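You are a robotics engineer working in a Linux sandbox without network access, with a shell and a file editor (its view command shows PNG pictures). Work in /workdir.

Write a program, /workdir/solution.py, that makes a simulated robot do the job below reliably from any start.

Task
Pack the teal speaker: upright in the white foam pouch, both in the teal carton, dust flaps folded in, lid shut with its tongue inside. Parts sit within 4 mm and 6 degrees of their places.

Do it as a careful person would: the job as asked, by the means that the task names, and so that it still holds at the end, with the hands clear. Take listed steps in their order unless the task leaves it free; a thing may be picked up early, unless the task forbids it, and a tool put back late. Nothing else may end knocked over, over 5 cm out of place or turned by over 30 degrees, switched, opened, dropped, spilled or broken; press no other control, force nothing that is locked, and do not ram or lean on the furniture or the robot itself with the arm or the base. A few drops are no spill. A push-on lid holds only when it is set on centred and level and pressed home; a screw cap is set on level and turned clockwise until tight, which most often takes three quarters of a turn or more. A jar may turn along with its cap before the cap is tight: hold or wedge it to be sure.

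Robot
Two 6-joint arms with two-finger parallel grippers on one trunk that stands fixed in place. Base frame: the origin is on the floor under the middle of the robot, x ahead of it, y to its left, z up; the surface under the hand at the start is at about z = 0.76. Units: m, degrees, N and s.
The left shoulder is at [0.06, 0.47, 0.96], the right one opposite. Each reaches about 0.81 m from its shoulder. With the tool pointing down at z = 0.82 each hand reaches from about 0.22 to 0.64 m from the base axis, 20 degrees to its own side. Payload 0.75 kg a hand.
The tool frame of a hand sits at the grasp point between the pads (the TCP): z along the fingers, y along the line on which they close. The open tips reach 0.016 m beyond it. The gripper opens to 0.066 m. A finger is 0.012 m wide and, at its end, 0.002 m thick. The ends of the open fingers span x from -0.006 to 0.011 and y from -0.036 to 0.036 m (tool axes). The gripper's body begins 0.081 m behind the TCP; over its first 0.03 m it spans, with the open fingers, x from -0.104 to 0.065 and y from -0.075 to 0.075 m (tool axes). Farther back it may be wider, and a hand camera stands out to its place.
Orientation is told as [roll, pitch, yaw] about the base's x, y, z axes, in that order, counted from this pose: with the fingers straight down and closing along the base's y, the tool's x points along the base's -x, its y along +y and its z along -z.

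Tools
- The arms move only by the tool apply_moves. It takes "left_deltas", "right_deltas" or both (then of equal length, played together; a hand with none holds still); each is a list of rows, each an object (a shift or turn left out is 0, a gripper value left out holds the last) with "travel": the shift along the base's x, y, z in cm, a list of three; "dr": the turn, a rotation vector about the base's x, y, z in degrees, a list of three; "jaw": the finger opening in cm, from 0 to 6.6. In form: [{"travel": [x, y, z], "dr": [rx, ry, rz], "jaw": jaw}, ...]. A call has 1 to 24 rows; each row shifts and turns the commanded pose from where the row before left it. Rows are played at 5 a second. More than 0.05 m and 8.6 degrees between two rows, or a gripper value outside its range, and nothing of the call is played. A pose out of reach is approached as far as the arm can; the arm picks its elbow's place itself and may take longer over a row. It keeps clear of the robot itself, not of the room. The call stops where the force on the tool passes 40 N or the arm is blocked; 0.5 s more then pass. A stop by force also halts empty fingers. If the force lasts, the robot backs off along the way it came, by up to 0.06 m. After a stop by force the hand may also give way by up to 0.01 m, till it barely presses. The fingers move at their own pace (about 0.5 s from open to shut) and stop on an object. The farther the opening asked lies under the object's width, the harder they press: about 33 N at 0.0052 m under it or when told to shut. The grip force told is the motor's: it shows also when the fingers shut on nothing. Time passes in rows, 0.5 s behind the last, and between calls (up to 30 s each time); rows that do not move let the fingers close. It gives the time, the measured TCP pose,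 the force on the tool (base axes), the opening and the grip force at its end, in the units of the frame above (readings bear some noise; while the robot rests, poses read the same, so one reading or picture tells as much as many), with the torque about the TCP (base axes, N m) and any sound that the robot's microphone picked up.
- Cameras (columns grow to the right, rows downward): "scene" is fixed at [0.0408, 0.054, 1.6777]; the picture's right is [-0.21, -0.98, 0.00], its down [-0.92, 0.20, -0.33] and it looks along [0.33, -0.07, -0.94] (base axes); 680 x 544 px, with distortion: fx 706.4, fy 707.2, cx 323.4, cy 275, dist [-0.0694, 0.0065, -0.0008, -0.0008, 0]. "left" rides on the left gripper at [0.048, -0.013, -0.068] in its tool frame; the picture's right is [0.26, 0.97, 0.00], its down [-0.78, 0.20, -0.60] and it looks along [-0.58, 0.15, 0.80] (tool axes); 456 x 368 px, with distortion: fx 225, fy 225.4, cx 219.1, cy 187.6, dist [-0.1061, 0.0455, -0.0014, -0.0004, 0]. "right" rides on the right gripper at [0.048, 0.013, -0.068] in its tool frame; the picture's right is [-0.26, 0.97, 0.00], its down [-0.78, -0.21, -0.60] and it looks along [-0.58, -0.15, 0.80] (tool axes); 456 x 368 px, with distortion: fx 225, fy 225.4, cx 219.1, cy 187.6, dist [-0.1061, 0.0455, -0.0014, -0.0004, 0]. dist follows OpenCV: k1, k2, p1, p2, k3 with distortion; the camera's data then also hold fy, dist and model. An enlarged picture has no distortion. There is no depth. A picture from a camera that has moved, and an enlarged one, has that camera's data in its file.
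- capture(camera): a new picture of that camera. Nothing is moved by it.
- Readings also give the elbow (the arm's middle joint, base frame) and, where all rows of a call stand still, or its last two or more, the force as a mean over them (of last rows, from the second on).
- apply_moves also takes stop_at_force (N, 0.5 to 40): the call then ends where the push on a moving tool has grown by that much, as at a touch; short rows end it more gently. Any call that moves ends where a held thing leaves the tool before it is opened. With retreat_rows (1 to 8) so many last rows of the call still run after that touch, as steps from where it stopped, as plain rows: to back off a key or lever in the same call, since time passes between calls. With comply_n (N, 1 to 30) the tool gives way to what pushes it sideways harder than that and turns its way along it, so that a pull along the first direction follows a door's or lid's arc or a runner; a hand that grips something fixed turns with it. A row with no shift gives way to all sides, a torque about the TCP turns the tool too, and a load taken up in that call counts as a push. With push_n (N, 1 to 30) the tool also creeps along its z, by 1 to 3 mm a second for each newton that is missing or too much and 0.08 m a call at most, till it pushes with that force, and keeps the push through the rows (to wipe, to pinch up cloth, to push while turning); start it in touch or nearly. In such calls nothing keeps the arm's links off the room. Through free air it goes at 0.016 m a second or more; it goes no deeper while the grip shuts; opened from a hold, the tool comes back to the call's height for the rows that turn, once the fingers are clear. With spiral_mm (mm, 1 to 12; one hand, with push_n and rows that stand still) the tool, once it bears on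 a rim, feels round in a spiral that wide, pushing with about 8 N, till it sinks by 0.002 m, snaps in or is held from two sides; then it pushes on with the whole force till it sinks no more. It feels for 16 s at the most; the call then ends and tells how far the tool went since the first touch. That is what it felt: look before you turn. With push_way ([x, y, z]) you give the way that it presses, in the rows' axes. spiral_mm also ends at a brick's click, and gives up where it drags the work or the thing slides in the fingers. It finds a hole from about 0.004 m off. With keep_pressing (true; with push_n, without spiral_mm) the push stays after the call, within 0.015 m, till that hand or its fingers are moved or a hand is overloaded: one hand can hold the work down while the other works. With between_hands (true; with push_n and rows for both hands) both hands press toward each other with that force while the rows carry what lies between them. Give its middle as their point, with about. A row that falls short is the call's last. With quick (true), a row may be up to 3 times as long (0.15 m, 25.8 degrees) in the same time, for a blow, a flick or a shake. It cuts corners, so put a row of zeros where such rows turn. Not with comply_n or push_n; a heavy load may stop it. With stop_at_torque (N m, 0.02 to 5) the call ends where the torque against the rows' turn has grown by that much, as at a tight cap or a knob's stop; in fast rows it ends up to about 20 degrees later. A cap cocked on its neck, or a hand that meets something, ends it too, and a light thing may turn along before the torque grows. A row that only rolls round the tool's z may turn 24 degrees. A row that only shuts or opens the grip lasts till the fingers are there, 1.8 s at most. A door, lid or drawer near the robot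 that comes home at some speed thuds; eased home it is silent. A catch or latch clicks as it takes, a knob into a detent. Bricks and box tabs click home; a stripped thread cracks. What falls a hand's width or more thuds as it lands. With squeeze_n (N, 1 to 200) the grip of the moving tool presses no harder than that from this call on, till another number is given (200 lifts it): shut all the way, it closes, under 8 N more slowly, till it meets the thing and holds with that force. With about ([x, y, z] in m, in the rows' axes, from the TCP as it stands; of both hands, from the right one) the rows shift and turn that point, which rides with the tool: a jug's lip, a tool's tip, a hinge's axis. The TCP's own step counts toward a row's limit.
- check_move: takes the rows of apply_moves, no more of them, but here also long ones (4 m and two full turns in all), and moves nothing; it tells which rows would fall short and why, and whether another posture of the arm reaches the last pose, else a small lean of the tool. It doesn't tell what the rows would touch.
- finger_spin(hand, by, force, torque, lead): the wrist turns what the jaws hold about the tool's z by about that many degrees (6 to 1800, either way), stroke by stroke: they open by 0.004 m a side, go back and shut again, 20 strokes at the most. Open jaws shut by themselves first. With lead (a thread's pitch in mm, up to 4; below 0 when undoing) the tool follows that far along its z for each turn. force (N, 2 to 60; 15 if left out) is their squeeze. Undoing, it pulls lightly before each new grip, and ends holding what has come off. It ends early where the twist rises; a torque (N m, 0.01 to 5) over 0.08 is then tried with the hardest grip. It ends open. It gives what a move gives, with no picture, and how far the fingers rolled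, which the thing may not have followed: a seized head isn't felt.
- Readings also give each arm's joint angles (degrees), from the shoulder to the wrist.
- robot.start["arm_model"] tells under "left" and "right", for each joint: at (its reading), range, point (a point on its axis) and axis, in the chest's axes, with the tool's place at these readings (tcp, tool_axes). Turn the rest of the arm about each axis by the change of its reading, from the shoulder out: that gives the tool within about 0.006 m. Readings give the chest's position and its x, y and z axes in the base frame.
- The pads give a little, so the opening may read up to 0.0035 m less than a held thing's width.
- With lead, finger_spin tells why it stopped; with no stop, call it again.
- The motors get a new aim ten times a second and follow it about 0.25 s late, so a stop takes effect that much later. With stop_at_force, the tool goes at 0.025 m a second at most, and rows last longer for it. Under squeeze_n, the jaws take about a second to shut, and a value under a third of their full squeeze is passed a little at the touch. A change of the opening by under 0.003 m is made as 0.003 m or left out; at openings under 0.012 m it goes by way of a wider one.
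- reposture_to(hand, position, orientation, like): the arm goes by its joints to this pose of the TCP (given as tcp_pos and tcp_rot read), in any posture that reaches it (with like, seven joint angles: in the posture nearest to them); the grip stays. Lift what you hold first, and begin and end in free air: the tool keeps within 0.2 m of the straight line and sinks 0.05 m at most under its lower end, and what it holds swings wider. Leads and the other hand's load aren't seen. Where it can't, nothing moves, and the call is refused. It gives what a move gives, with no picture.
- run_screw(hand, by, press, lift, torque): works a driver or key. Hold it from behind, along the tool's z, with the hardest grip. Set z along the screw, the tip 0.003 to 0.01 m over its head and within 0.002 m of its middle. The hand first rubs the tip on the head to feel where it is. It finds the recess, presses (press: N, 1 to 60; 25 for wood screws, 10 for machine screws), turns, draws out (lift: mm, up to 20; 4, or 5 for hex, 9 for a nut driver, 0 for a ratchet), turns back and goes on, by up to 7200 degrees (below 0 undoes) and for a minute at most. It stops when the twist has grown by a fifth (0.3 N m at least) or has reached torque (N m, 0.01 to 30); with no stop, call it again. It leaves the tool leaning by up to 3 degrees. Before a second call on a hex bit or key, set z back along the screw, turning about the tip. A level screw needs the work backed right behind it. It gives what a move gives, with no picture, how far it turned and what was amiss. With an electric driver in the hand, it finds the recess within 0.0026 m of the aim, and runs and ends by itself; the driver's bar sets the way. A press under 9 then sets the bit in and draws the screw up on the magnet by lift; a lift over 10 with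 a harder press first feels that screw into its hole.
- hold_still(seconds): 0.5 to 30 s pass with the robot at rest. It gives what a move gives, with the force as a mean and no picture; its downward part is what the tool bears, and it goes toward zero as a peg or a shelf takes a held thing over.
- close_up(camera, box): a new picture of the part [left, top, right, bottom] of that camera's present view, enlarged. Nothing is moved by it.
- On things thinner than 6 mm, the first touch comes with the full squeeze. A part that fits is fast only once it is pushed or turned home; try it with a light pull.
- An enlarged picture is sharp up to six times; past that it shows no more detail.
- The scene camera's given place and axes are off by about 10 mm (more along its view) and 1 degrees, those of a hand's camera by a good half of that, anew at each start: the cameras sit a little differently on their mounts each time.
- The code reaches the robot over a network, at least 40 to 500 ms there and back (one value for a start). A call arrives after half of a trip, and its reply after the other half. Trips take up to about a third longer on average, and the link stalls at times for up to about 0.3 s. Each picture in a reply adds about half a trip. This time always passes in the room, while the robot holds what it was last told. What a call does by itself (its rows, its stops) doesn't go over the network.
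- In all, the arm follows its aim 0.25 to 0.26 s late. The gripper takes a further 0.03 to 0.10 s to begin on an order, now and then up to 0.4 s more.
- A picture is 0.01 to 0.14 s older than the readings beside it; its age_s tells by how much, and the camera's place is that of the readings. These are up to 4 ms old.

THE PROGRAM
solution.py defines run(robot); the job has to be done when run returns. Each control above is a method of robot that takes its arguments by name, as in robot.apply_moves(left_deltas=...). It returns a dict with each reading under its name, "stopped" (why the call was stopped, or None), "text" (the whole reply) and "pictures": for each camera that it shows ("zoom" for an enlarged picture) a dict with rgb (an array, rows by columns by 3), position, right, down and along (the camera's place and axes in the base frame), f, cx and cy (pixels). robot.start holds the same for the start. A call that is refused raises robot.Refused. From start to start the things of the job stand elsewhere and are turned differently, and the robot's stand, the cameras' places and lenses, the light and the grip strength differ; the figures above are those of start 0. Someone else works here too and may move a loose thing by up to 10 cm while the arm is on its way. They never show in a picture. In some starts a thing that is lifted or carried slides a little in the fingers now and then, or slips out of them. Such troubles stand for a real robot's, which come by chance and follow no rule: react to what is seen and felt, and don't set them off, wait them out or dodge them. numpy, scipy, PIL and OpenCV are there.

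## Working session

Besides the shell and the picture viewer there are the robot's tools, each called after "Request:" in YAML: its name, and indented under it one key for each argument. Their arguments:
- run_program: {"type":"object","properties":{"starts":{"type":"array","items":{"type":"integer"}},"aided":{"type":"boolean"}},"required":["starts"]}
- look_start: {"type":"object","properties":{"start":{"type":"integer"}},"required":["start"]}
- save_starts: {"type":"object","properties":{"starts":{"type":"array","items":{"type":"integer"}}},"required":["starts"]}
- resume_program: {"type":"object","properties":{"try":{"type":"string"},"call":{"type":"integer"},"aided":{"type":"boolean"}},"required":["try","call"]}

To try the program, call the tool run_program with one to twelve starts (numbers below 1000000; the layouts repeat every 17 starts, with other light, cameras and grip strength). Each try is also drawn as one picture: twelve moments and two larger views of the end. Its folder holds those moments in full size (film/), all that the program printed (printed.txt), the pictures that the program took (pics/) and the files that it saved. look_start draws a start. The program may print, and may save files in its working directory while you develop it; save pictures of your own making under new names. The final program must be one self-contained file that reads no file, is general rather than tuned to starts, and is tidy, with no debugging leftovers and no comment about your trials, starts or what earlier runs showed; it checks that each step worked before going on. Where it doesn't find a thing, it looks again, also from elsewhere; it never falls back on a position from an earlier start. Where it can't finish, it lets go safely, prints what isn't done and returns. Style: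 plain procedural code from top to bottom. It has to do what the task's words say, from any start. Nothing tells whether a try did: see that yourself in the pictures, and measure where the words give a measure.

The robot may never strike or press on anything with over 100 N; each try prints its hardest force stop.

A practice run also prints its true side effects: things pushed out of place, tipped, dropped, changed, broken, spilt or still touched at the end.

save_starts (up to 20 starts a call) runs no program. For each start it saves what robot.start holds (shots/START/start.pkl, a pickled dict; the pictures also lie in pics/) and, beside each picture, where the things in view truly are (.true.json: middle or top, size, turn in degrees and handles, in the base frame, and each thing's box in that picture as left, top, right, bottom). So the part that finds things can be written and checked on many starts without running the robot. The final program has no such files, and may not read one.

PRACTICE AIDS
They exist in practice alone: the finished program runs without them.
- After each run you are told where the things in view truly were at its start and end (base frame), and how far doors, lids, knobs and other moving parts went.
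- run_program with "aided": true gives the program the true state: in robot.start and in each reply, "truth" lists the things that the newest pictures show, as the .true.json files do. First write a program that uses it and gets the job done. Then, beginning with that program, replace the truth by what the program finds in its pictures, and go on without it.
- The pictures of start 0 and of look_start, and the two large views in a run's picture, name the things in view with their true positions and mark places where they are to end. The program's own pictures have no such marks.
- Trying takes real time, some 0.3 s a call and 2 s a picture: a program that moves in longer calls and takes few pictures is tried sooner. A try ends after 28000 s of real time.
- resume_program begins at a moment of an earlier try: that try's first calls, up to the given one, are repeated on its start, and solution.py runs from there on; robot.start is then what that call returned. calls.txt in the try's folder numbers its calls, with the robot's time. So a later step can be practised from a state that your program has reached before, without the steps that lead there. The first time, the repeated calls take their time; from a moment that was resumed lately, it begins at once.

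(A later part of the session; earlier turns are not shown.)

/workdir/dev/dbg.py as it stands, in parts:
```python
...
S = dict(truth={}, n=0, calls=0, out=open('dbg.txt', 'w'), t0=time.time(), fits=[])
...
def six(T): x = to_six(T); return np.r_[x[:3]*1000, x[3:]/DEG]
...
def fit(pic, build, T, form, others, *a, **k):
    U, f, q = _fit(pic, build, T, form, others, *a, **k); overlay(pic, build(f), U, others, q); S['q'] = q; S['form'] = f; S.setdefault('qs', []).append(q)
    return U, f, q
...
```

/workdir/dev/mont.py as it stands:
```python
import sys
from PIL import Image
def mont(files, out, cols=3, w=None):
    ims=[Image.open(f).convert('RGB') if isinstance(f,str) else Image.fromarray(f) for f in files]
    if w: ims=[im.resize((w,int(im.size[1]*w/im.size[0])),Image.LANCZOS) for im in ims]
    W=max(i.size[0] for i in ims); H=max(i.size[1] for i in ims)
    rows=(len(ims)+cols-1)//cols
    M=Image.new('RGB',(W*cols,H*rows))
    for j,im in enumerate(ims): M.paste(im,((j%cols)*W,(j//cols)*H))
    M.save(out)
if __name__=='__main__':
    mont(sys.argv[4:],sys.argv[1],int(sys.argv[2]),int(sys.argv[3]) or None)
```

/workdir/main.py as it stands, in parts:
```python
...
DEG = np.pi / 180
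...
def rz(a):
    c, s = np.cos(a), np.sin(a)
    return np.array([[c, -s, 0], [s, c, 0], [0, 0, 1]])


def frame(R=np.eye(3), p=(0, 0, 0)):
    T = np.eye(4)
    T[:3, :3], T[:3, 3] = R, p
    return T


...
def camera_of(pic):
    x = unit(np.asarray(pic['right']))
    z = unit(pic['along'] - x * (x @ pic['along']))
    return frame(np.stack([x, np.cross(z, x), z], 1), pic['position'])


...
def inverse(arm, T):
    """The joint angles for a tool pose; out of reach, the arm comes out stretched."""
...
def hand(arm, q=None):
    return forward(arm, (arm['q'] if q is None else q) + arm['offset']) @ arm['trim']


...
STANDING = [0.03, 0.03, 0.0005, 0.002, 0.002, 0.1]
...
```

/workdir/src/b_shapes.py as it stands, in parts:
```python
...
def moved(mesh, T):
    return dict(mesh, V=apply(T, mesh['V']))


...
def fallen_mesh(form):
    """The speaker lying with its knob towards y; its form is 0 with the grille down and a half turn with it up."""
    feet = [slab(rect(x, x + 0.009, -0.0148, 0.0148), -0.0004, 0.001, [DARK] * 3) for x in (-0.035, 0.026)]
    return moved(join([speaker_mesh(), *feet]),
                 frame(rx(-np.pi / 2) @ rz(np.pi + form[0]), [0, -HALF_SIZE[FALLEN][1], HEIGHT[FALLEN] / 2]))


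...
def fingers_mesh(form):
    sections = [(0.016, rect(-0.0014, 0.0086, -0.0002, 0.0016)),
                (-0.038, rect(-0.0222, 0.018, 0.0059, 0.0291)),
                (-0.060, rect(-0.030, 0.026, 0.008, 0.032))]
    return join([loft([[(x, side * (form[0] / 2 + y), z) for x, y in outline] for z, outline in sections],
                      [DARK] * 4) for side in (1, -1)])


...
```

```bash
cd /workdir; cat src/d_arm.py src/e_look.py
```

```text
# ---------------------------------------------------------------- arms
# The joints' readings are off by constant angles ('offset'), and the camera sits off its
# given place ('mount'). Both are found from pictures. 'hand' poses are true ones.

DOWN = np.diag([-1.0, 1.0, -1.0])
TOOL_AXES = ry(-np.pi / 2) @ DOWN
PLAY = np.array([0.30, 0.78, 0.42, 0.10, 0.12, 0.26]) * DEG     # half the friction's dead band
SAG = np.array([0, -0.9, -0.65, 0, 0, 0]) * DEG                 # how far the joints give under the arm's weight
LOWEST = np.array([-170, -100, 26, -170, 15, -171]) * DEG
HIGHEST = np.array([170, 66, 165, 170, 122, 171]) * DEG
EASY_ELBOW = 45 * DEG                                           # a straighter arm is unsteady
OVER_ALL = 0.21                                                 # a height over all things


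def forward(arm, q):
    upper, fore, tool, crank = arm['links']
    R = rz(q[0]) @ ry(q[1] + q[2] - np.pi / 2)
    wrist = arm['shoulder'] + (rz(q[0]) @ ry(q[1] + crank))[:, 2] * upper + R[:, 0] * fore
    R = R @ rx(q[3]) @ ry(q[4]) @ rx(q[5]) @ TOOL_AXES
    return frame(R, wrist + tool * R[:, 2])


def inverse(arm, T):
    """The joint angles for a tool pose; out of reach, the arm comes out stretched."""
    upper, fore, tool, crank = arm['links']
    w = T[:3, 3] - tool * T[:3, 2] - arm['shoulder']
    d = min(norm(w), upper + fore - 1e-6)
    waist = np.arctan2(w[1], w[0])
    lift = np.arctan2(norm(w[:2]), w[2]) - np.arccos((upper**2 + d * d - fore**2) / (2 * upper * d)) - crank
    elbow = np.arccos((d * d - upper**2 - fore**2) / (2 * upper * fore)) + crank
    M = (rz(waist) @ ry(lift + elbow - np.pi / 2)).T @ T[:3, :3] @ TOOL_AXES.T
    return np.array([waist, lift, elbow, np.arctan2(M[1, 0], -M[2, 0]), np.arccos(np.clip(M[0, 0], -1, 1)),
                     np.arctan2(M[0, 1], M[0, 2])])


def tool_read(reply, side):
    R = Rotation.from_euler('xyz', reply[side + '_tcp_rot'], degrees=True).as_matrix()
    return frame(R @ DOWN, reply[side + '_tcp_pos'])


def new_arm(robot, side):
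    model, chest = robot.start['arm_model'][side], np.array(robot.start['chest position'])
    shoulder, elbow, wrist = (np.array(model['point'][i]) for i in (1, 3, 5))
    crank = np.arctan2(norm((elbow - shoulder)[:2]) * np.sign((elbow - shoulder)[:2] @ (wrist - shoulder)[:2]),
                       (elbow - shoulder)[2]) - model['at'][1] * DEG
    tool, lens = tool_read(robot.start, side), robot.start['pictures'][side]
    given = inv(tool) @ camera_of(lens)
    arm = dict(robot=robot, side=side, shoulder=np.round(chest + shoulder, 3), lens=lens,
               links=(norm(elbow - shoulder), norm(wrist - elbow), norm(model['tcp'] - wrist), crank),
               given=given, mount=given, offset=np.zeros(6), trim=np.eye(4), views=[], ready=False, held=None,
               shut=False, brightest=0, sag=SAG, gap=robot.start[side + '_grip_width'])
    arm['q'] = inverse(arm, tool)
    arm['aim'] = forward(arm, arm['q'] + SAG)
    if norm(to_six(frame(DOWN) @ tool)[3:]) < 2.5 * DEG:        # told to point straight down, the hand sags a little
        arm['aim'][:3, :3] = DOWN
    return arm


def hand(arm, q=None):
    return forward(arm, (arm['q'] if q is None else q) + arm['offset']) @ arm['trim']


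def joints_for(arm, H):
    return inverse(arm, H @ inv(arm['trim'])) - arm['offset']


def reaches(arm, H, spare=0):
    q = joints_for(arm, H)
    return bool((q > LOWEST + spare).all() and (q < HIGHEST - spare).all())


def drive(arm, path, jaw=None, touching=False, rest=0, **options):
    """Play a path of joint angles, then so many rows of rest.

    The command leads each moving joint by its friction, and by the sag that earlier moves showed.
    """
    side, start = arm['side'], arm['q']
    rows, aim, expected, way = [], arm['aim'], start, np.zeros(6)
    for q in path:
        gone = q - expected
        way = np.sign(gone) * ((np.abs(gone) > 0.05 * DEG) | (gone * way > 0))
        last, aim, expected = aim, forward(arm, q + arm['sag'] + way * PLAY), expected + np.abs(way) * gone
        step = to_six(inv(last) @ aim)
        count = int(max(norm(step[:3]) / 0.048, norm(step[3:]) / (8.4 * DEG))) + 1
        travel, spin = last[:3, :3] @ step[:3] * 100 / count, last[:3, :3] @ step[3:] / DEG / count
        rows += [dict(travel=travel.tolist(), dr=spin.tolist()) for _ in range(count)]
    rows += [{} for _ in range(rest if rows else max(rest, 1))]
    if jaw is not None:
        rows[0]['jaw'], arm['shut'] = jaw * 100, jaw == 0
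    for first in range(0, len(rows), 24):
        reply = arm['robot'].apply_moves(**{side + '_deltas': rows[first:first + 24]}, **options)
        if reply['stopped']:
            break
    tool = tool_read(reply, side)
    arm.update(q=inverse(arm, tool), gap=reply[side + '_grip_width'], aim=tool if reply['stopped'] else aim)
    if reply['stopped']:
        if 'left the tool' in reply['stopped']:
            forget_load(arm)
        raise Trouble('the %s arm was stopped: %s' % (side, reply['stopped']))
    if not touching:
        trust = np.interp(np.abs(expected - start).max(), [2 * DEG, 20 * DEG], [0.5, 0.9])
        arm['sag'] = np.clip(arm['sag'] + trust * (expected - arm['q']), -5 * DEG, 5 * DEG)
    return reply


def forget_load(arm):
    if arm['held'] and arm['held']['name'] == 'pouch':
        reshape(arm['held'], FIRST_FORM['pouch'])
    arm['held'] = None


def nudge(arm, step, rows=1, rest=1):
    """Shift the command a little; unlike a new aim, this cannot overshoot. Rows go by tenths of a millimetre."""
    step = rows * np.round(step / rows, 4)
    deltas = [dict(travel=(step * 100 / rows).tolist())] * rows + [{}] * rest
    reply = arm['robot'].apply_moves(**{arm['side'] + '_deltas': deltas})
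    arm.update(q=inverse(arm, tool_read(reply, arm['side'])), aim=shift(*step) @ arm['aim'])


def eased(count):
    """Shares of a way that begin and end gently."""
    speed = np.minimum(1, np.minimum(np.arange(1, count + 3), np.arange(count + 2, 0, -1)) / 3)
    return np.cumsum(speed) / speed.sum()


def line_to(arm, H, step, start=None):
    """Joint angles along a straight line to the pose H, with the wrist kept within its range."""
    qa = arm['q'] if start is None else joints_for(arm, start)
    qb = joints_for(arm, H)
    A, B = hand(arm, np.r_[qa[:5], 0]), hand(arm, np.r_[qb[:5], 0])
    length = max(norm(B[:3, 3] - A[:3, 3]) / step, np.abs(qb - qa).max() / (250 * DEG * step))
    path = []
    for u in eased(int(length) + 1) if length > 0.05 else ():
        spin = (1 - u) * qa[5] + u * qb[5]
        q = joints_for(arm, blend(A, B, u))
        path.append(np.r_[q[:5], spin + q[5]])
    return path


def move(arm, poses, step=0.03, **options):
    """Go in straight lines through some poses."""
    path = []
    for start, H in zip([None, *poses], poses):
        path += line_to(arm, H, step, start)
    return drive(arm, path, **options)


def settle(arm, H, point, within=0.0008, below=0.005):
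    """Correct by the readings till that point of the hand is in its place.

    Small misses are left to the wrist, whose joints have the least friction.
    """
    for _ in range(6):
        now = hand(arm)
        miss, twist = apply(H, point) - apply(now, point), yaw_of(H @ inv(now))
        wrist = apply(now, [0, 0, -arm['links'][2]])
        lever = apply(now, point) - wrist
        swing = turn(np.cross(lever, miss * [1, 1, 0]) / (lever @ lever) - twist * unit(lever))
        goal = frame(swing, wrist) @ frame(p=-wrist) @ now
        if not -0.0025 < miss[2] < below or tilt_of(H @ inv(goal)) > 1.2 * DEG:
            goal = shift(z=-np.clip(miss[2], 0, below) * (miss[2] < below)) @ H
        elif norm(miss[:2]) < within and abs(twist) < 0.5 * DEG:
            break
        drive(arm, [joints_for(arm, goal)], rest=1)


def set_jaw(arm, gap, **options):
    return drive(arm, [], jaw=gap, touching=True, rest=2, **options)


def leaned(arm, H, point, most, elbow=LOWEST[2]):
    """The pose leaned about a point of the hand till the elbow is bent that far, or None."""
    pivot = apply(H, point)
    axis = unit(np.cross(pivot - arm['shoulder'], [0, 0, 1]))
    for lean in np.linspace(0, most, int(most / (1.5 * DEG)) + 2):
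        pose = frame(turn(lean * axis), pivot) @ frame(p=-pivot) @ H
        if joints_for(arm, pose)[2] > elbow:
            return pose if reaches(arm, pose) else None
    return None


def within_reach(arm, H, point, most):
    """The pose, leaned by a share of the allowed angle for a steady arm, or by all of it for reach."""
    for share, elbow in ((0.5, EASY_ELBOW), (0.7, 35 * DEG), (1, LOWEST[2])):
        pose = leaned(arm, H, point, share * most, elbow)
        if pose is not None:
            return pose
    raise Trouble('the %s arm does not reach its work' % arm['side'])


def lowest_point(arm):
    """The foot of what the hand holds, or else its fingertips."""
    return arm['hold'][:3, 3] if arm['held'] else TIP


def lifted(arm, H, height):
    """The pose raised till its lowest point is that high over the bench."""
    point = lowest_point(arm)
    H = shift(z=max(0, TABLE + height - apply(H, point)[2])) @ H
    pose = leaned(arm, H, point, 40 * DEG, 32 * DEG)
    return H if pose is None else pose


def drawn_back(arm, distance):
    """The hand's pose drawn back along its fingers."""
    return lifted(arm, hand(arm) @ shift(z=-distance), 0)


def park(arm):
    """Take the hand out of the way and out of the scene camera's view of the work."""
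    H = frame(DOWN, [0.30, 0.50 * np.sign(arm['shoulder'][1]), 1.05])
    if norm(hand(arm)[:3, 3] - H[:3, 3]) > 0.03:
        low = apply(hand(arm), lowest_point(arm))[2] < TABLE + OVER_ALL - 0.02
        back = drawn_back(arm, 0.06 * (low and not arm['held']))
        move(arm, [back, lifted(arm, back, OVER_ALL), H], step=0.025 if arm['held'] else 0.045)


# ---------------------------------------------------------------- finding the things

MAT_DEPTH = 0.28
FREE = [0.03] * 3 + [0.1] * 3                        # how far a fit may shift and turn a pose
STANDING = [0.03, 0.03, 0.0005, 0.002, 0.002, 0.1]
FORM_SPREAD = {'speaker': [], 'pouch': [1e-4], 'carton': [0.05] * 4, FALLEN: [1e-4]}


def new_thing(name):
    thing = dict(name=name, pose=None, touches=0, carried=0, contents=[], seats=np.zeros((0, 2)))
    reshape(thing, FIRST_FORM[name])
    return thing


def reshape(thing, form):
    """Give a thing its form, its mesh and points along its edges to keep clear of."""
    mesh = BUILD[thing['name']](form)
    ends = mesh['V'][mesh['E'][:, :2]]
    points = np.concatenate([ends[:, 0] + u * (ends[:, 1] - ends[:, 0]) for u in np.linspace(0, 1, 12)])
    points = points[np.unique(np.round(points / 0.008), axis=0, return_index=True)[1]]
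    thing.update(form=np.array(form), mesh=mesh, points=points)


def meshes_of(things, view, but=()):
    """The meshes of the things with a known place, as seen from a camera at that pose."""
    return [moved(thing['mesh'], inv(view) @ thing['pose']) for thing in things.values()
            if thing['pose'] is not None and thing['name'] not in but]


def find_on_bench(pic, view, thing):
    """Search a picture of the bench for a thing; returns its pose or None."""
    name, top = thing['name'], HEIGHT[thing['name']]
    white, teal = channels(pic)[..., 0] > 0.3, channels(pic)[..., 1] > 0.3
    share = cv2.blur(np.float32(teal if name == 'speaker' else white | teal), (25, 25))
    shifts, loaded = grid(0.04, 0.004), name == 'carton' and thing['contents']
    for form in [thing['form'], *LATER_FOLDS] if loaded else [thing['form']]:
        yaws = np.arange(0, {FALLEN: 90, 'pouch': 180}.get(name, 360), 6) * DEG
        if loaded and form[LID] < 120 * DEG:
            yaws = np.arange(-72, 73, 6) * DEG
        mesh, found = BUILD[name](form), []
        for x, y in itertools.product(np.arange(0.25, 0.66, 0.08), np.arange(-0.32, 0.33, 0.08)):
            T = inv(view) @ shift(x, y, TABLE)
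            uv = pixels(pic, apply(T, shifts + [0, 0, top]))
            likely = ((sample(share, uv[None])[0] > 0.3) | (name == FALLEN)) & in_view(pic, uv)
            if likely.any():
                found.append(search(pic, mesh, T, shifts[likely], yaws))
        T, _, quality = best_of(fit(pic, BUILD[name], T, form, (), [0.03] * 5 + [0.2] + FORM_SPREAD[name])
                                for _, T in sorted(found, key=lambda entry: -entry[0])[:8])
        if quality > 0.74 and tilt_of(view @ T) < 10 * DEG:
            reshape(thing, form)
            ray = apply(view @ T, [0, 0, top]) - view[:3, 3]
            place = view[:3, 3] + ray * (TABLE + top - view[2, 3]) / ray[2]
            return frame(rz(yaw_of(view @ T)), place - [0, 0, top])
    return None


def find(arms, thing, pic, view):
    """Search a picture of the scene for a thing, then the bench with the hands' cameras; returns its pose or None."""
    pose = find_on_bench(pic, view, thing)
    for arm in arms if pose is None else ():
        park(arm)
    for arm, aside in itertools.product(arms, (0.18, 0.03)):
        R = ry(5 * DEG) @ DOWN
        H = leaned(arm, frame(R, [0.30, aside * np.sign(arm['shoulder'][1]), TABLE + 0.30]), TIP, 30 * DEG)
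        if pose is None and H is not None and not arm['held']:
            move(arm, [H], step=0.045, jaw=WIDE)
            pic = arm['robot'].capture(camera=arm['side'])['pictures'][arm['side']]
            pose = find_on_bench(pic, hand(arm) @ arm['mount'], thing)
            park(arm)
    return pose


def work_area(pic, things):
    """The corners of the patch of the black mat from its near edge to the farthest of the things.

    The near edge may be hidden or dark, so it is reckoned from the far one, where the green bench begins.
    """
    feet = np.concatenate([apply(thing['pose'], rounded(*HALF_SIZE[name], 0, 0)) for name, thing in things.items()])
    low, high = feet.min(0)[:2], feet.max(0)[:2]
    x, y = np.meshgrid(np.arange(0.45, low[0] + MAT_DEPTH + 0.04, 0.002), np.arange(-0.25, 0.25, 0.004))
    points = apply(inv(camera_of(pic)), np.stack([x, y, np.full_like(x, TABLE)], -1))
    rgb = np.log(sample(np.float32(pic['rgb']), pixels(pic, points)) + 8)
    step = np.float32([[-1] * 8 + [0] * 3 + [1] * 8]) / 8
    greener = np.median(cv2.filter2D(np.clip(rgb[..., 1] - rgb[..., 0], -0.4, 0.4), -1, step), axis=0)
    if greener.max() > 0.08:
        low[0] = min(low[0], x[0, greener.argmax()] - MAT_DEPTH)
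    return np.array([low - [0, 0.02], high + [0, 0.02]])


def find_fingers(arm):
    """Find where the camera sits on the hand from the outline of the open fingers.

    They are as dark as the mat, so each pixel is taken from the brightest of all pictures so far.
    """
    form, T = np.array([arm['gap']]), inv(arm['given'])
    pic = arm['robot'].close_up(camera=arm['side'], box=[0, 0, *arm['lens']['rgb'].shape[1::-1]])['pictures']['zoom']
    arm['brightest'] = np.maximum(arm['brightest'], pic['rgb'])
    pic = dict(pic, rgb=arm['brightest'])

    def near_tips(edges):
        return edges['P'][:, 2] > -0.025

    edges = outline(fingers_mesh(form), T, step=0.002)
    edges = pick_rows(edges, near_tips(edges))
    smooth = cv2.GaussianBlur(channels(pic)[..., 2], (0, 0), 1.2)
    slopes = np.stack([cv2.Sobel(smooth, cv2.CV_32F, 1, 0), cv2.Sobel(smooth, cv2.CV_32F, 0, 1)], -1) / 4
    shifts, scores = grid(0.018, 0.001, axes=3), []
    for some in np.array_split(shifts, 20):
        slope = sample(slopes, pixels(pic, apply(T, edges['P'])[None] + some[:, None]))
        darker = np.maximum(-(slope * on_screen(pic, T, edges)[1]).sum(-1), 0)
        scores.append(np.minimum(darker * (darker / (norm(slope, axis=-1) + 1e-6)) ** 4, 0.06).mean(1))
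    T = frame(p=shifts[np.concatenate(scores).argmax()]) @ T
    arm['mount'] = inv(fit(pic, fingers_mesh, T, form, (), [0.01] * 3 + [0.006] * 3 + [1e-6], 0.0015, near_tips)[0])


def calibrate(arm):
    """Find the joints' offsets: things stand upright on the bench and stay put between views."""
    def misses(x):
        trim, out, last = from_six(x[6:]), [x / np.repeat([1.5 * DEG, 0.001, 0.5 * DEG], [6, 3, 3])], {}
        for key, q, seen in arm['views']:
            T = forward(arm, q + x[:6]) @ trim @ arm['mount'] @ seen
            noise = 0.6 * DEG if key[0] == 'carton' else 0.3 * DEG
            out += [T[:2, 2] / noise, [(T[2, 3] - TABLE - HEIGHT[key[0]]) / 0.003]]
            if key in last:
                out.append(to_six(inv(last[key]) @ T)[[0, 1, 2, 5]] / [0.0005, 0.0005, 0.001, 0.2 * DEG])
            last[key] = T
        return np.concatenate(out)

    x = np.r_[arm['offset'], to_six(arm['trim'])]
    for scale in (8, 1.5):
        x = least_squares(misses, x, loss='cauchy', f_scale=scale, x_scale=0.01, max_nfev=15).x
    arm['offset'], arm['trim'] = x[:6], from_six(x[6:])


def hand_picture(arm, points):
    """An enlarged picture from the hand's camera round some points in the base frame."""
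    if arm['held']:
        points = np.r_[points, apply(hand(arm) @ arm['hold'], padded(arm['held']['mesh'], 0.008))]
    pic = enlarge(arm['robot'], arm['side'], arm['lens'], apply(inv(hand(arm) @ arm['mount']), points))
    if pic is None:
        raise Trouble('the %s hand does not see its work' % arm['side'])
    arm['q'] = inverse(arm, camera_of(pic) @ inv(arm['given']))
    return pic, hand(arm) @ arm['mount']


def in_hand(arm):
    """The meshes of the fingers and of what they hold, in the camera's frame."""
    meshes = [fingers_mesh([arm['gap']])]
    if arm['held']:
        meshes.append(moved(arm['held']['mesh'], arm['hold']))
    return [moved(mesh, inv(arm['mount'])) for mesh in meshes]


def check_load(arm):
    if arm['held'] and arm['held']['name'] != 'carton' and arm['gap'] < 0.03:
        name = arm['held']['name']
        forget_load(arm)
        raise Trouble('the %s is not in the fingers' % name)


def measure_hold(arm, things, pic):
    """See how the load sits in the fingers, where it may have slid or swung; False if it is not made out.

    The empty pouch gives too much to be measured, and the carton is held too near.
    """
    check_load(arm)
    thing = arm['held']
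    if thing['name'] == 'carton' or thing['name'] == 'pouch' and not thing['contents']:
        return True
    others = in_hand(arm)[:1] + meshes_of(things, hand(arm) @ arm['mount'])
    spread = [0.01] * 3 + [0.05] * 3 + [0.03] * len(thing['form'])
    changes = [shift(x, 0, z) for z in (0, -0.008) for x in (0, 0.01, -0.01, 0.02, -0.02)]
    for change in changes + [frame(ry(swing * DEG)) for swing in (12, -12, 25, -25)]:
        grip = frame(p=apply(inv(arm['hold']), TIP))
        T, form, quality = fit(pic, BUILD[thing['name']], inv(arm['mount']) @ arm['hold'] @ grip @ change @ inv(grip),
                               thing['form'], others, spread, 0.006, is_bright)
        if quality > 0.6:
            arm['hold'] = arm['mount'] @ T
            reshape(thing, form)
            return True
    return False


def look(arm, things, name, doubt=0.015, spread=STANDING, needed=True, least=0.62):
    """Measure a standing thing with the hand's camera; doubt is how far off it may be.

    Returns the picture and the thing's pose in the camera's frame.
    """
    thing, top = things[name], HEIGHT[name]
    for doubt in (doubt, 0.07) if needed else (doubt,):
        pic, view = hand_picture(arm, apply(thing['pose'], padded(thing['mesh'], doubt)))
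        if arm['held'] and not measure_hold(arm, things, pic):
            raise Trouble('the %s has moved in the fingers' % arm['held']['name'])
        others, form = in_hand(arm) + meshes_of(things, view, but=[name]), thing['form']
        yaws = np.linspace(-1, 1, 7) * min(300 * doubt, 15) * DEG
        T = search(pic, thing['mesh'], inv(view) @ thing['pose'], grid(doubt, 0.002), yaws, others)[1]
        if name == 'carton':
            if needed and thing['contents']:
                form = search_folds(pic, T, form, others + [moved(mesh, T) for mesh in thing['contents']])
            form = np.where(np.abs(form - OPEN_FOLDS) < 10 * DEG, OPEN_FOLDS, form)
        T, form, quality = fit(pic, BUILD[name], T, form, others, spread + FORM_SPREAD[name], min(doubt, 0.008))
        if quality > least and tilt_of(view @ T) < 10 * DEG:
            break
    else:
        if needed:
            raise Trouble('the %s is not where it was seen before' % name)
        return pic, None
    if spread is FREE and quality > 0.8 and len(arm['views']) < 14:
        arm['views'].append(((name, thing['touches']), arm['q'], T @ shift(z=top)))
        calibrate(arm)
    thing['pose'] = levelled(hand(arm) @ arm['mount'] @ T, top)
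    reshape(thing, form)
    return pic, T


def bearing(arm, point):
    return np.arctan2(point[1] - arm['shoulder'][1], point[0] - arm['shoulder'][0])


def viewpoint(arm, thing, yaw, distance, lean=0):
    """A pose from which the hand's camera sees a thing's top past the fingertips, or None."""
    target = apply(thing['pose'], [0, 0, HEIGHT[thing['name']]])
    sight = distance * unit(np.array([-0.25, 0, 1])) + arm['mount'][:3, 3]
    sight += np.array([-0.03, 0, 0.04]) * (thing['name'] == 'carton')
    for lean in np.arange(lean, 50 * DEG, 3 * DEG):
        R = turn(-lean * rz(bearing(arm, target))[:, 1]) @ rz(yaw) @ DOWN
        H = frame(R, target - R @ sight)
        H = shift(z=max(0, TABLE + OVER_ALL + 0.03 * np.sin(lean) - apply(H, TIP)[2])) @ H
        if reaches(arm, H, spare=8 * DEG):
            return H
    return None


def view_from_above(arm, things, name, yaw=None, doubt=0.02):
    """Move the empty hand over a thing, turned to about that yaw, and look at it."""
    thing = things[name]
    yaw = yaw_of(hand(arm) @ frame(DOWN)) if yaw is None else yaw
    for yaw in (yaw, bearing(arm, thing['pose'][:3, 3])):
        H = viewpoint(arm, thing, yaw, 0.19)
        if H is not None:
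            move(arm, [lifted(arm, hand(arm), OVER_ALL), H], step=0.04, jaw=WIDE, squeeze_n=200)
            whole = name == 'pouch' or name == 'carton' and thing['form'][:3].min() > 120 * DEG
            return look(arm, things, name, doubt, FREE if whole else STANDING)
    raise Trouble('the %s arm cannot look at the %s' % (arm['side'], name))


def get_ready(arm, things, name):
    """Calibrate an arm by looking at a thing from several sides."""
    find_fingers(arm)
    for swing, distance, lean in ((0, 0.23, 8), (-80, 0.19, 0), (-20, 0.27, 28), (80, 0.19, 0), (20, 0.18, 0)):
        yaw = bearing(arm, things[name]['pose'][:3, 3]) + swing * DEG
        H = viewpoint(arm, things[name], yaw, distance, lean * DEG)
        if H is not None:
            move(arm, [H], step=0.04)
            if len(arm['views']) < 3:
                find_fingers(arm)
            look(arm, things, name, 0.025 if arm['views'] else 0.06, FREE)
    arm['ready'] = True
```

```bash
cd /workdir; cat dev/dbg.py; cat /tmp/t.py; ls runs/072_start73 runs/072_start73/pics | head -80; cat runs/072_start73/dbg.txt | tail -40
```

```text
"""Development wrapper: logs truth, calls and fit overlays of main.py."""
import sys, time, pickle, os; sys.path.insert(0, '/workdir')
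import numpy as np, cv2
import main as m
from main import *
from PIL import Image
np.set_printoptions(precision=2, suppress=True, linewidth=200)
S = dict(truth={}, n=0, calls=0, out=open('dbg.txt', 'w'), t0=time.time(), fits=[])
NAMES = {'teal carton': 'carton', 'white foam pouch': 'pouch', 'teal speaker': 'speaker', 'left teal dust flap': 'f+', 'right teal dust flap': 'f-', 'teal carton lid': 'lid', 'tongue of the teal carton': 'tongue'}
def log(*a):
    print(f"[{S['calls']}]", *a, file=S['out'], flush=True)
def note(r):
    for t in r.get('truth') or []:
        if t['name'] in NAMES: S['truth'][NAMES[t['name']]] = t
def state(only=None):
    o = []
    for n, t in sorted(S['truth'].items()):
        if only and n not in only: continue
        o.append(f"{n} {t['now']}" if 'now' in t else f"{n[:3]} {np.round(np.array(t['centre'])*1000).astype(int).tolist()} {t.get('yaw')} t{t.get('tilt')}")
    return ' '.join(o)
FOLDS = ('f+', 'f-', 'lid', 'tongue')
def true_pose(n):
    t = S['truth'][n]; return frame(rz(t['yaw']*DEG), [*t['centre'][:2], t['centre'][2]-t['size'][2]/2])
def six(T): x = to_six(T); return np.r_[x[:3]*1000, x[3:]/DEG]
class TimeUp(Exception): pass
class Proxy:
    def __init__(s, robot): s.r = robot; s.start = robot.start; s.Refused = robot.Refused; note(robot.start)
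    def __getattr__(s, k):
        f = getattr(s.r, k)
        def call(**kw):
            r = f(**kw); S['calls'] += 1; note(r); S['clock'] = r.get('clock', S.get('clock', 0)); S['reply'] = r
            extra = [l for l in r['text'].split('\n') if l and not l.startswith(('left_', 'right_', 'chest', 'clock', 'taken', 'left joints', 'right joints', 'truth')) and 'times;' not in l]
            extra = [l for l in extra if not l.startswith('stops so far')]
            if r.get('stopped') or extra: log('  !', k, r.get('stopped'), ' | '.join(extra)[:300])
            if S['clock'] > S.get('limit', 9e9) and not S.get('over'): S['over'] = True; raise TimeUp()
            return r
        return call
def overlay(pic, mesh, T, others, q):
    img = pic['rgb'].copy()
    try: e = m.outline(mesh, T, others)
    except Exception: return
    for p, s in zip(pixels(pic, apply(T, e['P'])), is_strong(e)):
        if np.abs(p).max() < 3000: cv2.circle(img, tuple(np.round(p*16).astype(int)), 16, (255, 0, 0) if s else (0, 0, 255), -1, cv2.LINE_AA, 4)
    cv2.putText(img, f"{S['n']} c{S['calls']} q{q:.2f}", (4, 16), 0, 0.55, (255, 255, 0), 2)
    Image.fromarray(img).save(f"fit_{S['n']:03d}.jpg", quality=85); S['n'] += 1
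_fit = m.fit
def fit(pic, build, T, form, others, *a, **k):
    U, f, q = _fit(pic, build, T, form, others, *a, **k); overlay(pic, build(f), U, others, q); S['q'] = q; S['form'] = f; S.setdefault('qs', []).append(q)
    return U, f, q
m.fit = fit
def wrap(name, before=None, after=None):
    f = getattr(m, name)
    def g(*a, **k):
        x = before(*a, **k) if before else None
        try: r = f(*a, **k)
        except Trouble as e: log('FAIL', name, e, 'fit', S['n']-1, round(S.get('q', 0), 2)); raise
        if after: after(x, r, *a, **k)
        return r
    setattr(m, name, g); globals()[name] = g
def clock(): return S.get('clock', 0)
def now(): return f't={clock()} real={time.time()-S["t0"]:.0f}'
def after_look(before, r, arm, things, name, *a, **k):
    if r[1] is None: return log('look', arm['side'][0], name, 'fit', S['n']-1, f"q{S['q']:.2f}", 'NONE')
    T = hand(arm) @ arm['mount'] @ r[1]
    log('look', arm['side'][0], name, 'fit', S['n']-1, f"q{S['q']:.2f}", 'change', six(inv(before) @ things[name]['pose'])[[0, 1, 2, 5]].round(1), 'tilt', (T[:2, 2]/DEG).round(1),
        *(('vs truth', ((things[name]['pose']-true_pose(name))[:3, 3]*1000).round(1)) if name in S['truth'] else ()),
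        *(('folds', (things[name]['form']/DEG).round(1), state(FOLDS)) if name == 'carton' and not arm['held'] else ()))
wrap('look', lambda arm, things, name, *a, **k: things[name]['pose'], after_look)
wrap('find_fingers', None, lambda x, r, arm: log('fingers', arm['side'][0], f'q{S["q"]:.2f}', six(inv(arm['given']) @ arm['mount'])[:3]))
wrap('find_on_bench', None, lambda x, r, pic, view, thing: log('bench', thing['name'], 'fit', S['n']-1, f"q{S.get('q', 0):.2f}", None if r is None else six(r)[[0, 1, 5]].round(), state([thing['name']])))
err = lambda arm, H, point: ((apply(hand(arm), point)-apply(H, point))*1000).round(1)
def before_settle(arm, H, point, **k): S['settle'] = (H, point, [err(arm, H, point)])
def after_settle(x, r, arm, H, point, **k): log('  settle', *S.pop('settle')[2], 'turn', six(inv(H) @ hand(arm))[3:].round(1), 'elbow', round(arm['q'][2]/DEG))
wrap('settle', before_settle, after_settle)
wrap('drive', None, lambda x, r, arm, *a, **k: 'settle' in S and S['settle'][2].append(err(arm, *S['settle'][:2])))
wrap('set_jaw', None, lambda x, r, arm, gap, **k: log('  jaw', gap, k, arm['gap'], r.get(arm['side']+'_finger_force'), state(['carton', 'pouch', 'speaker', 'lid', 'tongue'] if len(S['world'][1]) == 1 else ['pouch', 'speaker'])))
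wrap('lower', None, lambda x, r, arm, above, H, point, *a: log('  lower', r, err(arm, H, point)))
wrap('measure_hold', lambda arm, *a: arm['hold'], lambda x, r, arm, *a: log('  hold', r, 'fit', S['n']-1, f"q{S['q']:.2f}", 'gap', arm['gap'], 'change', six(inv(x @ shift(z=0.08)) @ arm['hold'] @ shift(z=0.08)).round(1), 'tips', (apply(inv(arm['hold']), TIP)*1000).round(1)))
wrap('next_move', None, lambda x, r, *a: log('== move', r[0], r[1]['side'], 'pitch', round(tilt_of(frame(DOWN) @ r[2])/DEG), r[3] if isinstance(r[3], str) else six(r[3])[[0, 1, 5]].round(), now()))
def rel(a, b):
    if a not in S['truth'] or b not in S['truth']: return ''
    x = six(inv(true_pose(b)) @ true_pose(a)); return np.r_[x[:3], (x[5]+90) % 180-90].round(1)
wrap('is_seated', None, lambda x, r, arm, things, name, c: log('SEAT', name, r, 'q', np.round(S['qs'][-2:], 2), 'seen', ((things[c]['contents'][0]['V'][:128].mean(0)-speaker_mesh()['V'][:128].mean(0))*1000).round(1) if r else '', 'true', rel('speaker', 'pouch'), rel('pouch', 'carton') if c == 'carton' else ''))
wrap('side_view', None, lambda x, r, *a: log('  side view firmness', round(r[0], 1)))
wrap('nudge', None, lambda x, r, arm, step, **k: log('  nudge', (step*1000).round(1), 'z', round(apply(hand(arm), TIP)[2]*1000-760, 1), state(['lid', 'tongue'])))
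wrap('survey', None, lambda x, r, arms, things, bench, pic: log('area', bench['area'].ravel().round(3)*1000, 'error', bench['error']*1000))
def checkpoint(tag):
    arms, things, bench = S['world']
    pickle.dump(([{k: v for k, v in arm.items() if k != 'robot'} for arm in arms], things, bench, S['truth']), open(f"ck_{S['calls']}.pkl", 'wb'))
    log('CK', tag, state(), *(('IN', rel('speaker', 'pouch'), rel('pouch', 'carton')) if len(things) == 1 else ()), now())
def restore(robot, run, call):
    arms, things, bench, truth = pickle.load(open(f'/workdir/runs/{run}/ck_{call}.pkl', 'rb'))
    S['calls'] = call; S['truth'] = truth; robot = Proxy(robot)
    for arm in arms: arm['robot'] = robot
    S['world'] = arms, things, bench
    return robot, arms, things, bench
wrap('take_stock', lambda robot, arms, things, bench: S.update(world=(arms, things, bench)), lambda x, r, *a: checkpoint('stock'))
for name in ('pick', 'carry', 'fold_flap', 'raise_lid', 'get_behind_lid', 'lower_lid', 'tuck_tongue', 'ease_off', 'shut_lid'):
    wrap(name, None, lambda x, r, *a, name=name, **k: checkpoint(name))
wrap('watch_lid', None, lambda x, r, *a, **k: log('  watch lid', round(r[0]/DEG, 1), 'tips', (r[1]*1000).round(1)))
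wrap('push_lid', None, lambda x, r, arm, angle: log('  push', round(angle/DEG, 1), 'tips', (apply(inv(arm['carton']) @ hand(arm), TIP)*1000).round(1), 'F', S['reply'].get(arm['side']+'_force')))
wrap('follow', None, lambda x, r, arm, poses, **k: log('  follow miss', err(arm, poses[-1], TIP), 'elbow', round(arm['q'][2]/DEG), state(['carton', 'lid', 'tongue'])))
wrap('centring_move', None, lambda x, r, *a: r and log('== CENTRE', r[1]['side'], 'slant', round(tilt_of(r[3])/DEG, 1), now()))
wrap('shows_speaker', None, lambda x, r, arm, things, c: log('  SHOWS', c, r, 'q', np.round(S['qs'][-2:], 2), 'seat', (things[c]['seats']*1000).round(1).ravel() if r else '', 'true', rel('speaker', 'pouch'), rel('pouch', 'carton') if c == 'carton' else ''))
S['moves'] = open('moves.txt', 'w')
def before_drive(arm, path, *a, **k): return arm['q'].copy(), arm['sag'].copy(), inverse(arm, arm['aim'])
def after_drive(x, r, arm, path, jaw=None, touching=False, rest=0, **k):
    if len(path): print(S['calls'], arm['side'][0], len(path), int(touching), int(bool(arm['held'])), rest, *(np.r_[x[0], x[1], x[2], path[-1], inverse(arm, arm['aim']), arm['q'], path[max(0, len(path)-4)]]/DEG).round(3), file=S['moves'], flush=True)
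wrap('drive', before_drive, after_drive)
wrap('get_ready', None, lambda x, r, arm, *a: log('READY', arm['side'][0], 'offset', (arm['offset']/DEG).round(1), 'trim', six(arm['trim']).round(1), len(arm['views'])))
wrap('find_foot', lambda *a: S.update(qs=[]), lambda x, r, arm, things: log('FOOT', six(things[FALLEN]['pose'])[[0, 1, 5]].round(), np.round(S['qs'], 2), 'fit', S['n']-1, state(['speaker'])))
wrap('way_to_roll', None, lambda x, r, arm, things, area: log('ROLL AT', six(r[0])[[0, 1, 5]].round(), round(r[1]/DEG), now()))
wrap('stroke', None, lambda x, r, *a: log('STROKE', state(['speaker', 'pouch', 'carton'])))
import sys, json, time; sys.path.insert(0, '/workdir'); sys.path.insert(0, '/workdir/dev')
import os; os.makedirs('/tmp/w', exist_ok=True); os.chdir('/tmp/w')
import dbg
from dbg import *
m = dbg.m
def load(p):
    d = json.load(open(p + '.json')); d = {k: (np.array(v) if isinstance(v, list) else v) for k, v in d.items()}
    d['rgb'] = np.array(Image.open(p + '.png').convert('RGB')); return d
R = '/workdir/runs/066_start73/pics/'
for n in ():
    pic = load(R + n); t = time.time(); S['qs'] = []
    r = m.find_on_bench(pic, camera_of(pic), new_thing(FALLEN)); print(n, None if r is None else six(r).round(), np.round(S['qs'], 2), S['n'], round(time.time() - t, 1))
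import pickle
arms, things, bench, truth = pickle.load(open('/workdir/runs/066_start73/ck_31.pkl', 'rb')); arm = arms[1]
pic = load('/workdir/runs/067_start73/pics/058_zoom')
arm['q'] = inverse(arm, camera_of(pic) @ inv(arm['given'])); view = hand(arm) @ arm['mount']
P = frame(rz(42.55 * DEG), [0.30649, -0.05365, 0.7608])
T, f, q = m.fit(pic, fallen_mesh, inv(view) @ P, np.array([np.pi]), [moved(fingers_mesh([0.06]), inv(arm['mount']))], FREE + [1e-4], 0.003)
print(q, S['n'] - 1, six(inv(P) @ view @ T))
Image.open('fit_%03d.jpg' % (S['n'] - 1)).crop((150, 50, 800, 450)).resize((1300, 800)).save('/tmp/m.png'); print(pic['rgb'].shape)
x, z = np.meshgrid(np.arange(-0.045, 0.045, 0.0001), np.arange(0.052, 0, -0.0001))
img = sample(pic['rgb'], pixels(pic, apply(T, np.stack([x, np.full_like(x, -0.0425), z], -1))))
t = sample(channels(pic)[..., 1], pixels(pic, apply(T, np.stack([x, np.full_like(x, -0.0425), z], -1))))
row = t[240:280].mean(0) < 0.6 * np.median(t[240:280]); print('x', (x[0, 1:][row[1:] != row[:-1]] * 1000).round(1))
for c in (140, 760):
    col = t[:, c-10:c+10].mean(1) < 0.6 * np.median(t[240:280]); print('z', (z[1:, 0][col[1:] != col[:-1]] * 1000 - 26).round(1))
runs/072_start73:
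calls.txt
dbg.txt
film
film.png
fit_000.jpg
fit_001.jpg
fit_002.jpg
fit_003.jpg
fit_004.jpg
fit_005.jpg
fit_006.jpg
fit_007.jpg
fit_008.jpg
fit_009.jpg
fit_010.jpg
fit_011.jpg
fit_012.jpg
fit_013.jpg
fit_014.jpg
fit_015.jpg
fit_016.jpg
fit_017.jpg
fit_018.jpg
fit_019.jpg
fit_020.jpg
fit_021.jpg
fit_022.jpg
fit_023.jpg
fit_024.jpg
fit_025.jpg
fit_026.jpg
fit_027.jpg
fit_028.jpg
fit_029.jpg
fit_030.jpg
fit_031.jpg
fit_032.jpg
fit_033.jpg
fit_034.jpg
fit_035.jpg
fit_036.jpg
fit_037.jpg
fit_038.jpg
fit_039.jpg
fit_040.jpg
fit_041.jpg
fit_042.jpg
fit_043.jpg
fit_044.jpg
fit_045.jpg
fit_046.jpg
fit_047.jpg
fit_048.jpg
fit_049.jpg
fit_050.jpg
fit_051.jpg
fit_052.jpg
fit_053.jpg
fit_054.jpg
fit_055.jpg
fit_056.jpg
fit_057.jpg
fit_058.jpg
fit_059.jpg
fit_060.jpg
fit_061.jpg
fit_062.jpg
fit_063.jpg
fit_064.jpg
fit_065.jpg
fit_066.jpg
fit_067.jpg
fit_068.jpg
fit_069.jpg
fit_070.jpg
fit_071.jpg
fit_072.jpg
fit_073.jpg
fit_074.jpg
[40] look r pouch fit 16 q1.00 change [-0.6  0.1 -0.2 -0.1] tilt [ 0.1 -0. ] vs truth [-2.6 -0.4 -0.2]
[40]   SHOWS pouch False q [0. 0.] seat  true [-100.3 -192.6  -22.   -27. ] 
[40] SEAT speaker False q [0. 0.] seen  true [-100.3 -192.6  -22.   -27. ] 
[40] bench speaker fit 22 q0.18 None spe [292, -42, 786] 61.0 t90
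[43] bench speaker fit 24 q0.10 None spe [292, -42, 786] 61.0 t90
[46] bench speaker fit 26 q0.06 None spe [292, -42, 786] 61.0 t90
[49] bench speaker fit 31 q0.10 None spe [292, -42, 786] 61.0 t90
[52] bench speaker fit 33 q0.18 None spe [292, -42, 786] 61.0 t90
[54] bench fallen speaker fit 41 q0.23 [293. -46.  61.] 
[56] look r fallen speaker fit 42 q0.74 change [ 1.7 -1.8 -0.4  0.2] tilt [-0. -0.]
[60] FAIL find_foot the foot of the fallen speaker is not made out fit 52 0.0
[60] FAIL take_stock the foot of the fallen speaker is not made out fit 52 0.0
[64] bench carton fit 60 q0.28 [391. 143.  32.] car [398, 143, 819] 32.0 t0
[64] bench pouch fit 68 q0.39 [ 478. -149.   88.] pou [481, -149, 805] -92.0 t0
[66] look r pouch fit 69 q1.00 change [-0.9  0.  -0.1 -0.2] tilt [ 0. -0.] vs truth [-2.5 -0.7 -0.1]
[66]   SHOWS pouch False q [0. 0.] seat  true [-100.3 -192.6  -22.   -27. ] 
[66] SEAT speaker False q [0. 0.] seen  true [-100.3 -192.6  -22.   -27. ] 
[66] bench speaker fit 75 q0.18 None spe [292, -42, 786] 61.0 t90
[69] bench speaker fit 77 q0.06 None spe [292, -42, 786] 61.0 t90
[72] bench speaker fit 79 q0.07 None spe [292, -42, 786] 61.0 t90
[75] bench speaker fit 83 q0.27 None spe [292, -42, 786] 61.0 t90
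[78] bench speaker fit 85 q0.18 None spe [292, -42, 786] 61.0 t90
[80] bench fallen speaker fit 93 q0.23 [293. -46.  61.] 
[82] look r fallen speaker fit 94 q0.75 change [ 2.  -1.7 -0.4  0.2] tilt [-0. -0.]
[86] FAIL find_foot the foot of the fallen speaker is not made out fit 104 0.0
[86] FAIL take_stock the foot of the fallen speaker is not made out fit 104 0.0
[90] bench carton fit 112 q0.18 [391. 143.  32.] car [398, 143, 819] 32.0 t0
[90] bench pouch fit 120 q0.39 [ 478. -149.   88.] pou [481, -149, 805] -92.0 t0
[92] look r pouch fit 121 q1.00 change [-0.5 -0.  -0.3 -0.2] tilt [ 0. -0.] vs truth [-2.5 -0.3 -0.3]
[92]   SHOWS pouch False q [0. 0.] seat  true [-100.3 -192.6  -22.   -27. ] 
[92] SEAT speaker False q [0. 0.] seen  true [-100.3 -192.6  -22.   -27. ] 
[92] bench speaker fit 127 q0.18 None spe [292, -42, 786] 61.0 t90
[95] bench speaker fit 129 q0.11 None spe [292, -42, 786] 61.0 t90
[98] bench speaker fit 131 q0.06 None spe [292, -42, 786] 61.0 t90
[101] bench speaker fit 136 q0.12 None spe [292, -42, 786] 61.0 t90
[104] bench speaker fit 138 q0.18 None spe [292, -42, 786] 61.0 t90
[106] bench fallen speaker fit 146 q0.22 [293. -46.  61.] 
[108] look r fallen speaker fit 147 q0.74 change [ 1.8 -2.  -0.3  0.1] tilt [-0. -0.]
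[112] FAIL find_foot the foot of the fallen speaker is not made out fit 157 0.0
[112] FAIL take_stock the foot of the fallen speaker is not made out fit 157 0.0
```

```bash
cd /workdir; python dev/mont.py /tmp/m.png 3 600 runs/072_start73/fit_04{2,3,4,5,6,7}.jpg; ls runs/072_start73/pics | head -50; cat runs/072_start73/calls.txt | sed -n 50,64p | cut -c1-150
```

```text
052_scene.json
052_scene.png
055_zoom.json
055_zoom.png
059_left.json
059_left.png
063_left.json
063_left.png
066_right.json
066_right.png
070_right.json
070_right.png
073_scene.json
073_scene.png
076_zoom.json
076_zoom.png
078_zoom.json
078_zoom.png
081_zoom.json
081_zoom.png
085_scene.json
085_scene.png
088_zoom.json
088_zoom.png
091_left.json
091_left.png
095_left.json
095_left.png
098_right.json
098_right.png
102_right.json
102_right.png
104_scene.json
104_scene.png
106_zoom.json
106_zoom.png
109_zoom.json
109_zoom.png
111_zoom.json
111_zoom.png
115_scene.json
115_scene.png
118_zoom.json
118_zoom.png
121_left.json
121_left.png
124_left.json
124_left.png
128_right.json
128_right.png
50 149.0 s apply_moves
51 152.4 s apply_moves
52 152.6 s capture
53 156.7 s apply_moves
54 157.0 s capture
55 166.6 s apply_moves
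56 166.9 s close_up
57 171.3 s apply_moves
58 171.6 s close_up
59 176.3 s apply_moves
60 176.6 s close_up
61 178.3 s apply_moves
62 179.4 s apply_moves
63 182.4 s apply_moves
64 182.7 s capture
```

View /tmp/m.png

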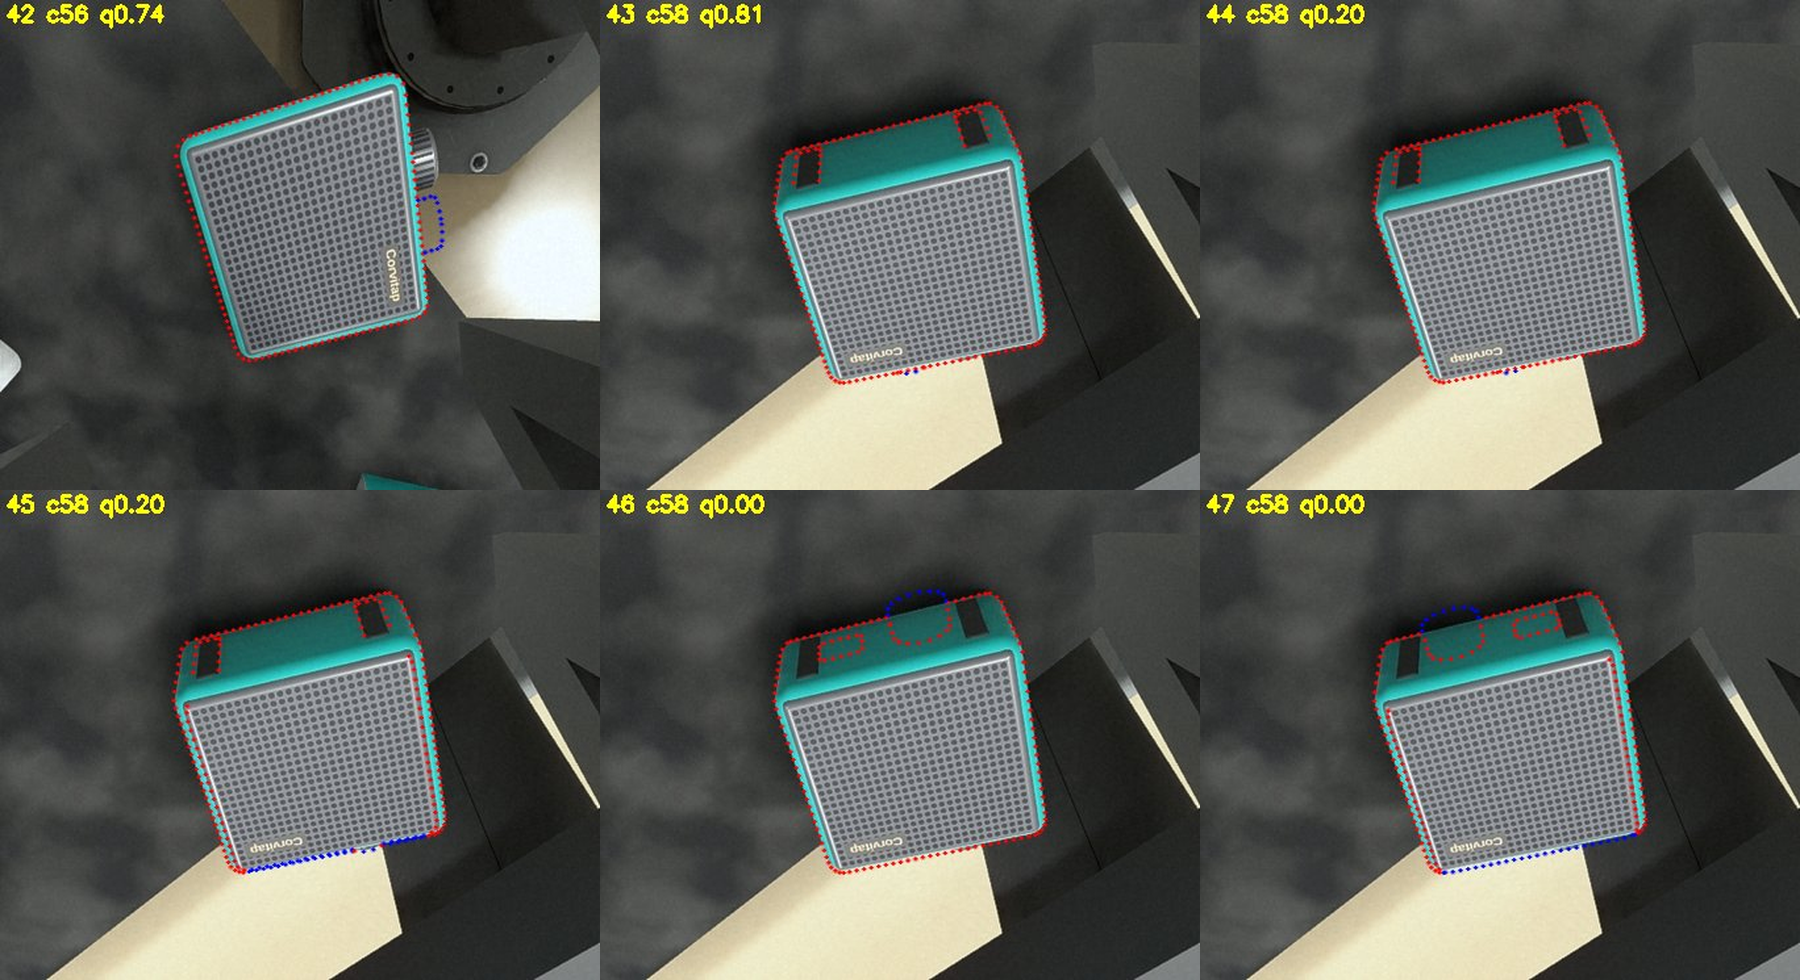

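```bash
cd /workdir; cat > /tmp/t2.py <<'E'
import sys, json, time; sys.path.insert(0, '/workdir'); sys.path.insert(0, '/workdir/dev')
import os; os.makedirs('/tmp/w', exist_ok=True); os.chdir('/tmp/w')
import dbg
from dbg import *
m = dbg.m
def load(p):
    d = json.load(open(p + '.json')); d = {k: (np.array(v) if isinstance(v, list) else v) for k, v in d.items()}
    d['rgb'] = np.array(Image.open(p + '.png').convert('RGB')); return d
import pickle
arms, things, bench, truth = pickle.load(open('/workdir/runs/066_start73/ck_31.pkl', 'rb')); arm = arms[1]
def build(f): return moved(fallen_mesh(np.zeros(1)), np.diag([f[0], f[1], 1, 1]))
for n in ('076', '078', '081'):
    pic = load('/workdir/runs/072_start73/pics/%s_zoom' % n)
    arm['q'] = inverse(arm, camera_of(pic) @ inv(arm['given'])); view = hand(arm) @ arm['mount']
    P = frame(rz(61 * DEG), [0.2925, -0.0445, 0.760])
    oth = [moved(fingers_mesh([0.066]), inv(arm['mount']))]
    T, f, q = m.fit(pic, build, inv(view) @ P, np.ones(2), oth, STANDING + [0.03, 0.03], 0.008)
    print(n, q, S['n'] - 1, six(inv(P) @ view @ T), f * [87, 85])
    T, f, q = m.fit(pic, build, inv(view) @ P, np.ones(2), oth, [0.03, 0.03, 0.005, 0.01, 0.01, 0.1] + [1e-4, 1e-4], 0.008)
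    print(n, q, S['n'] - 1, six(inv(P) @ view @ T), f * [87, 85])
E
python /tmp/t2.py; python dev/mont.py /tmp/m.png 3 600 /tmp/w/fit_00{0,2,4,1,3,5}.jpg
```

```text
076 1.0 0 [ 0.46 -1.48 -0.03 -0.   -0.   -0.11] [86.64 83.21]
076 0.9473684210526315 1 [ 0.67 -1.72 -2.72  0.    0.32  0.  ] [87. 85.]
078 0.8533333333333334 2 [-0.17 -1.03 -0.01 -0.    0.01 -0.22] [86.56 84.3 ]
078 0.82 3 [-0.18 -0.18 -1.39 -0.04  0.11 -0.18] [87. 85.]
081 1.0 4 [ 0.28 -0.79 -0.02  0.    0.   -0.17] [87.08 83.07]
081 0.7692307692307693 5 [ 2.62 -0.96 -5.76  0.05  0.   -0.2 ] [87. 85.]
```

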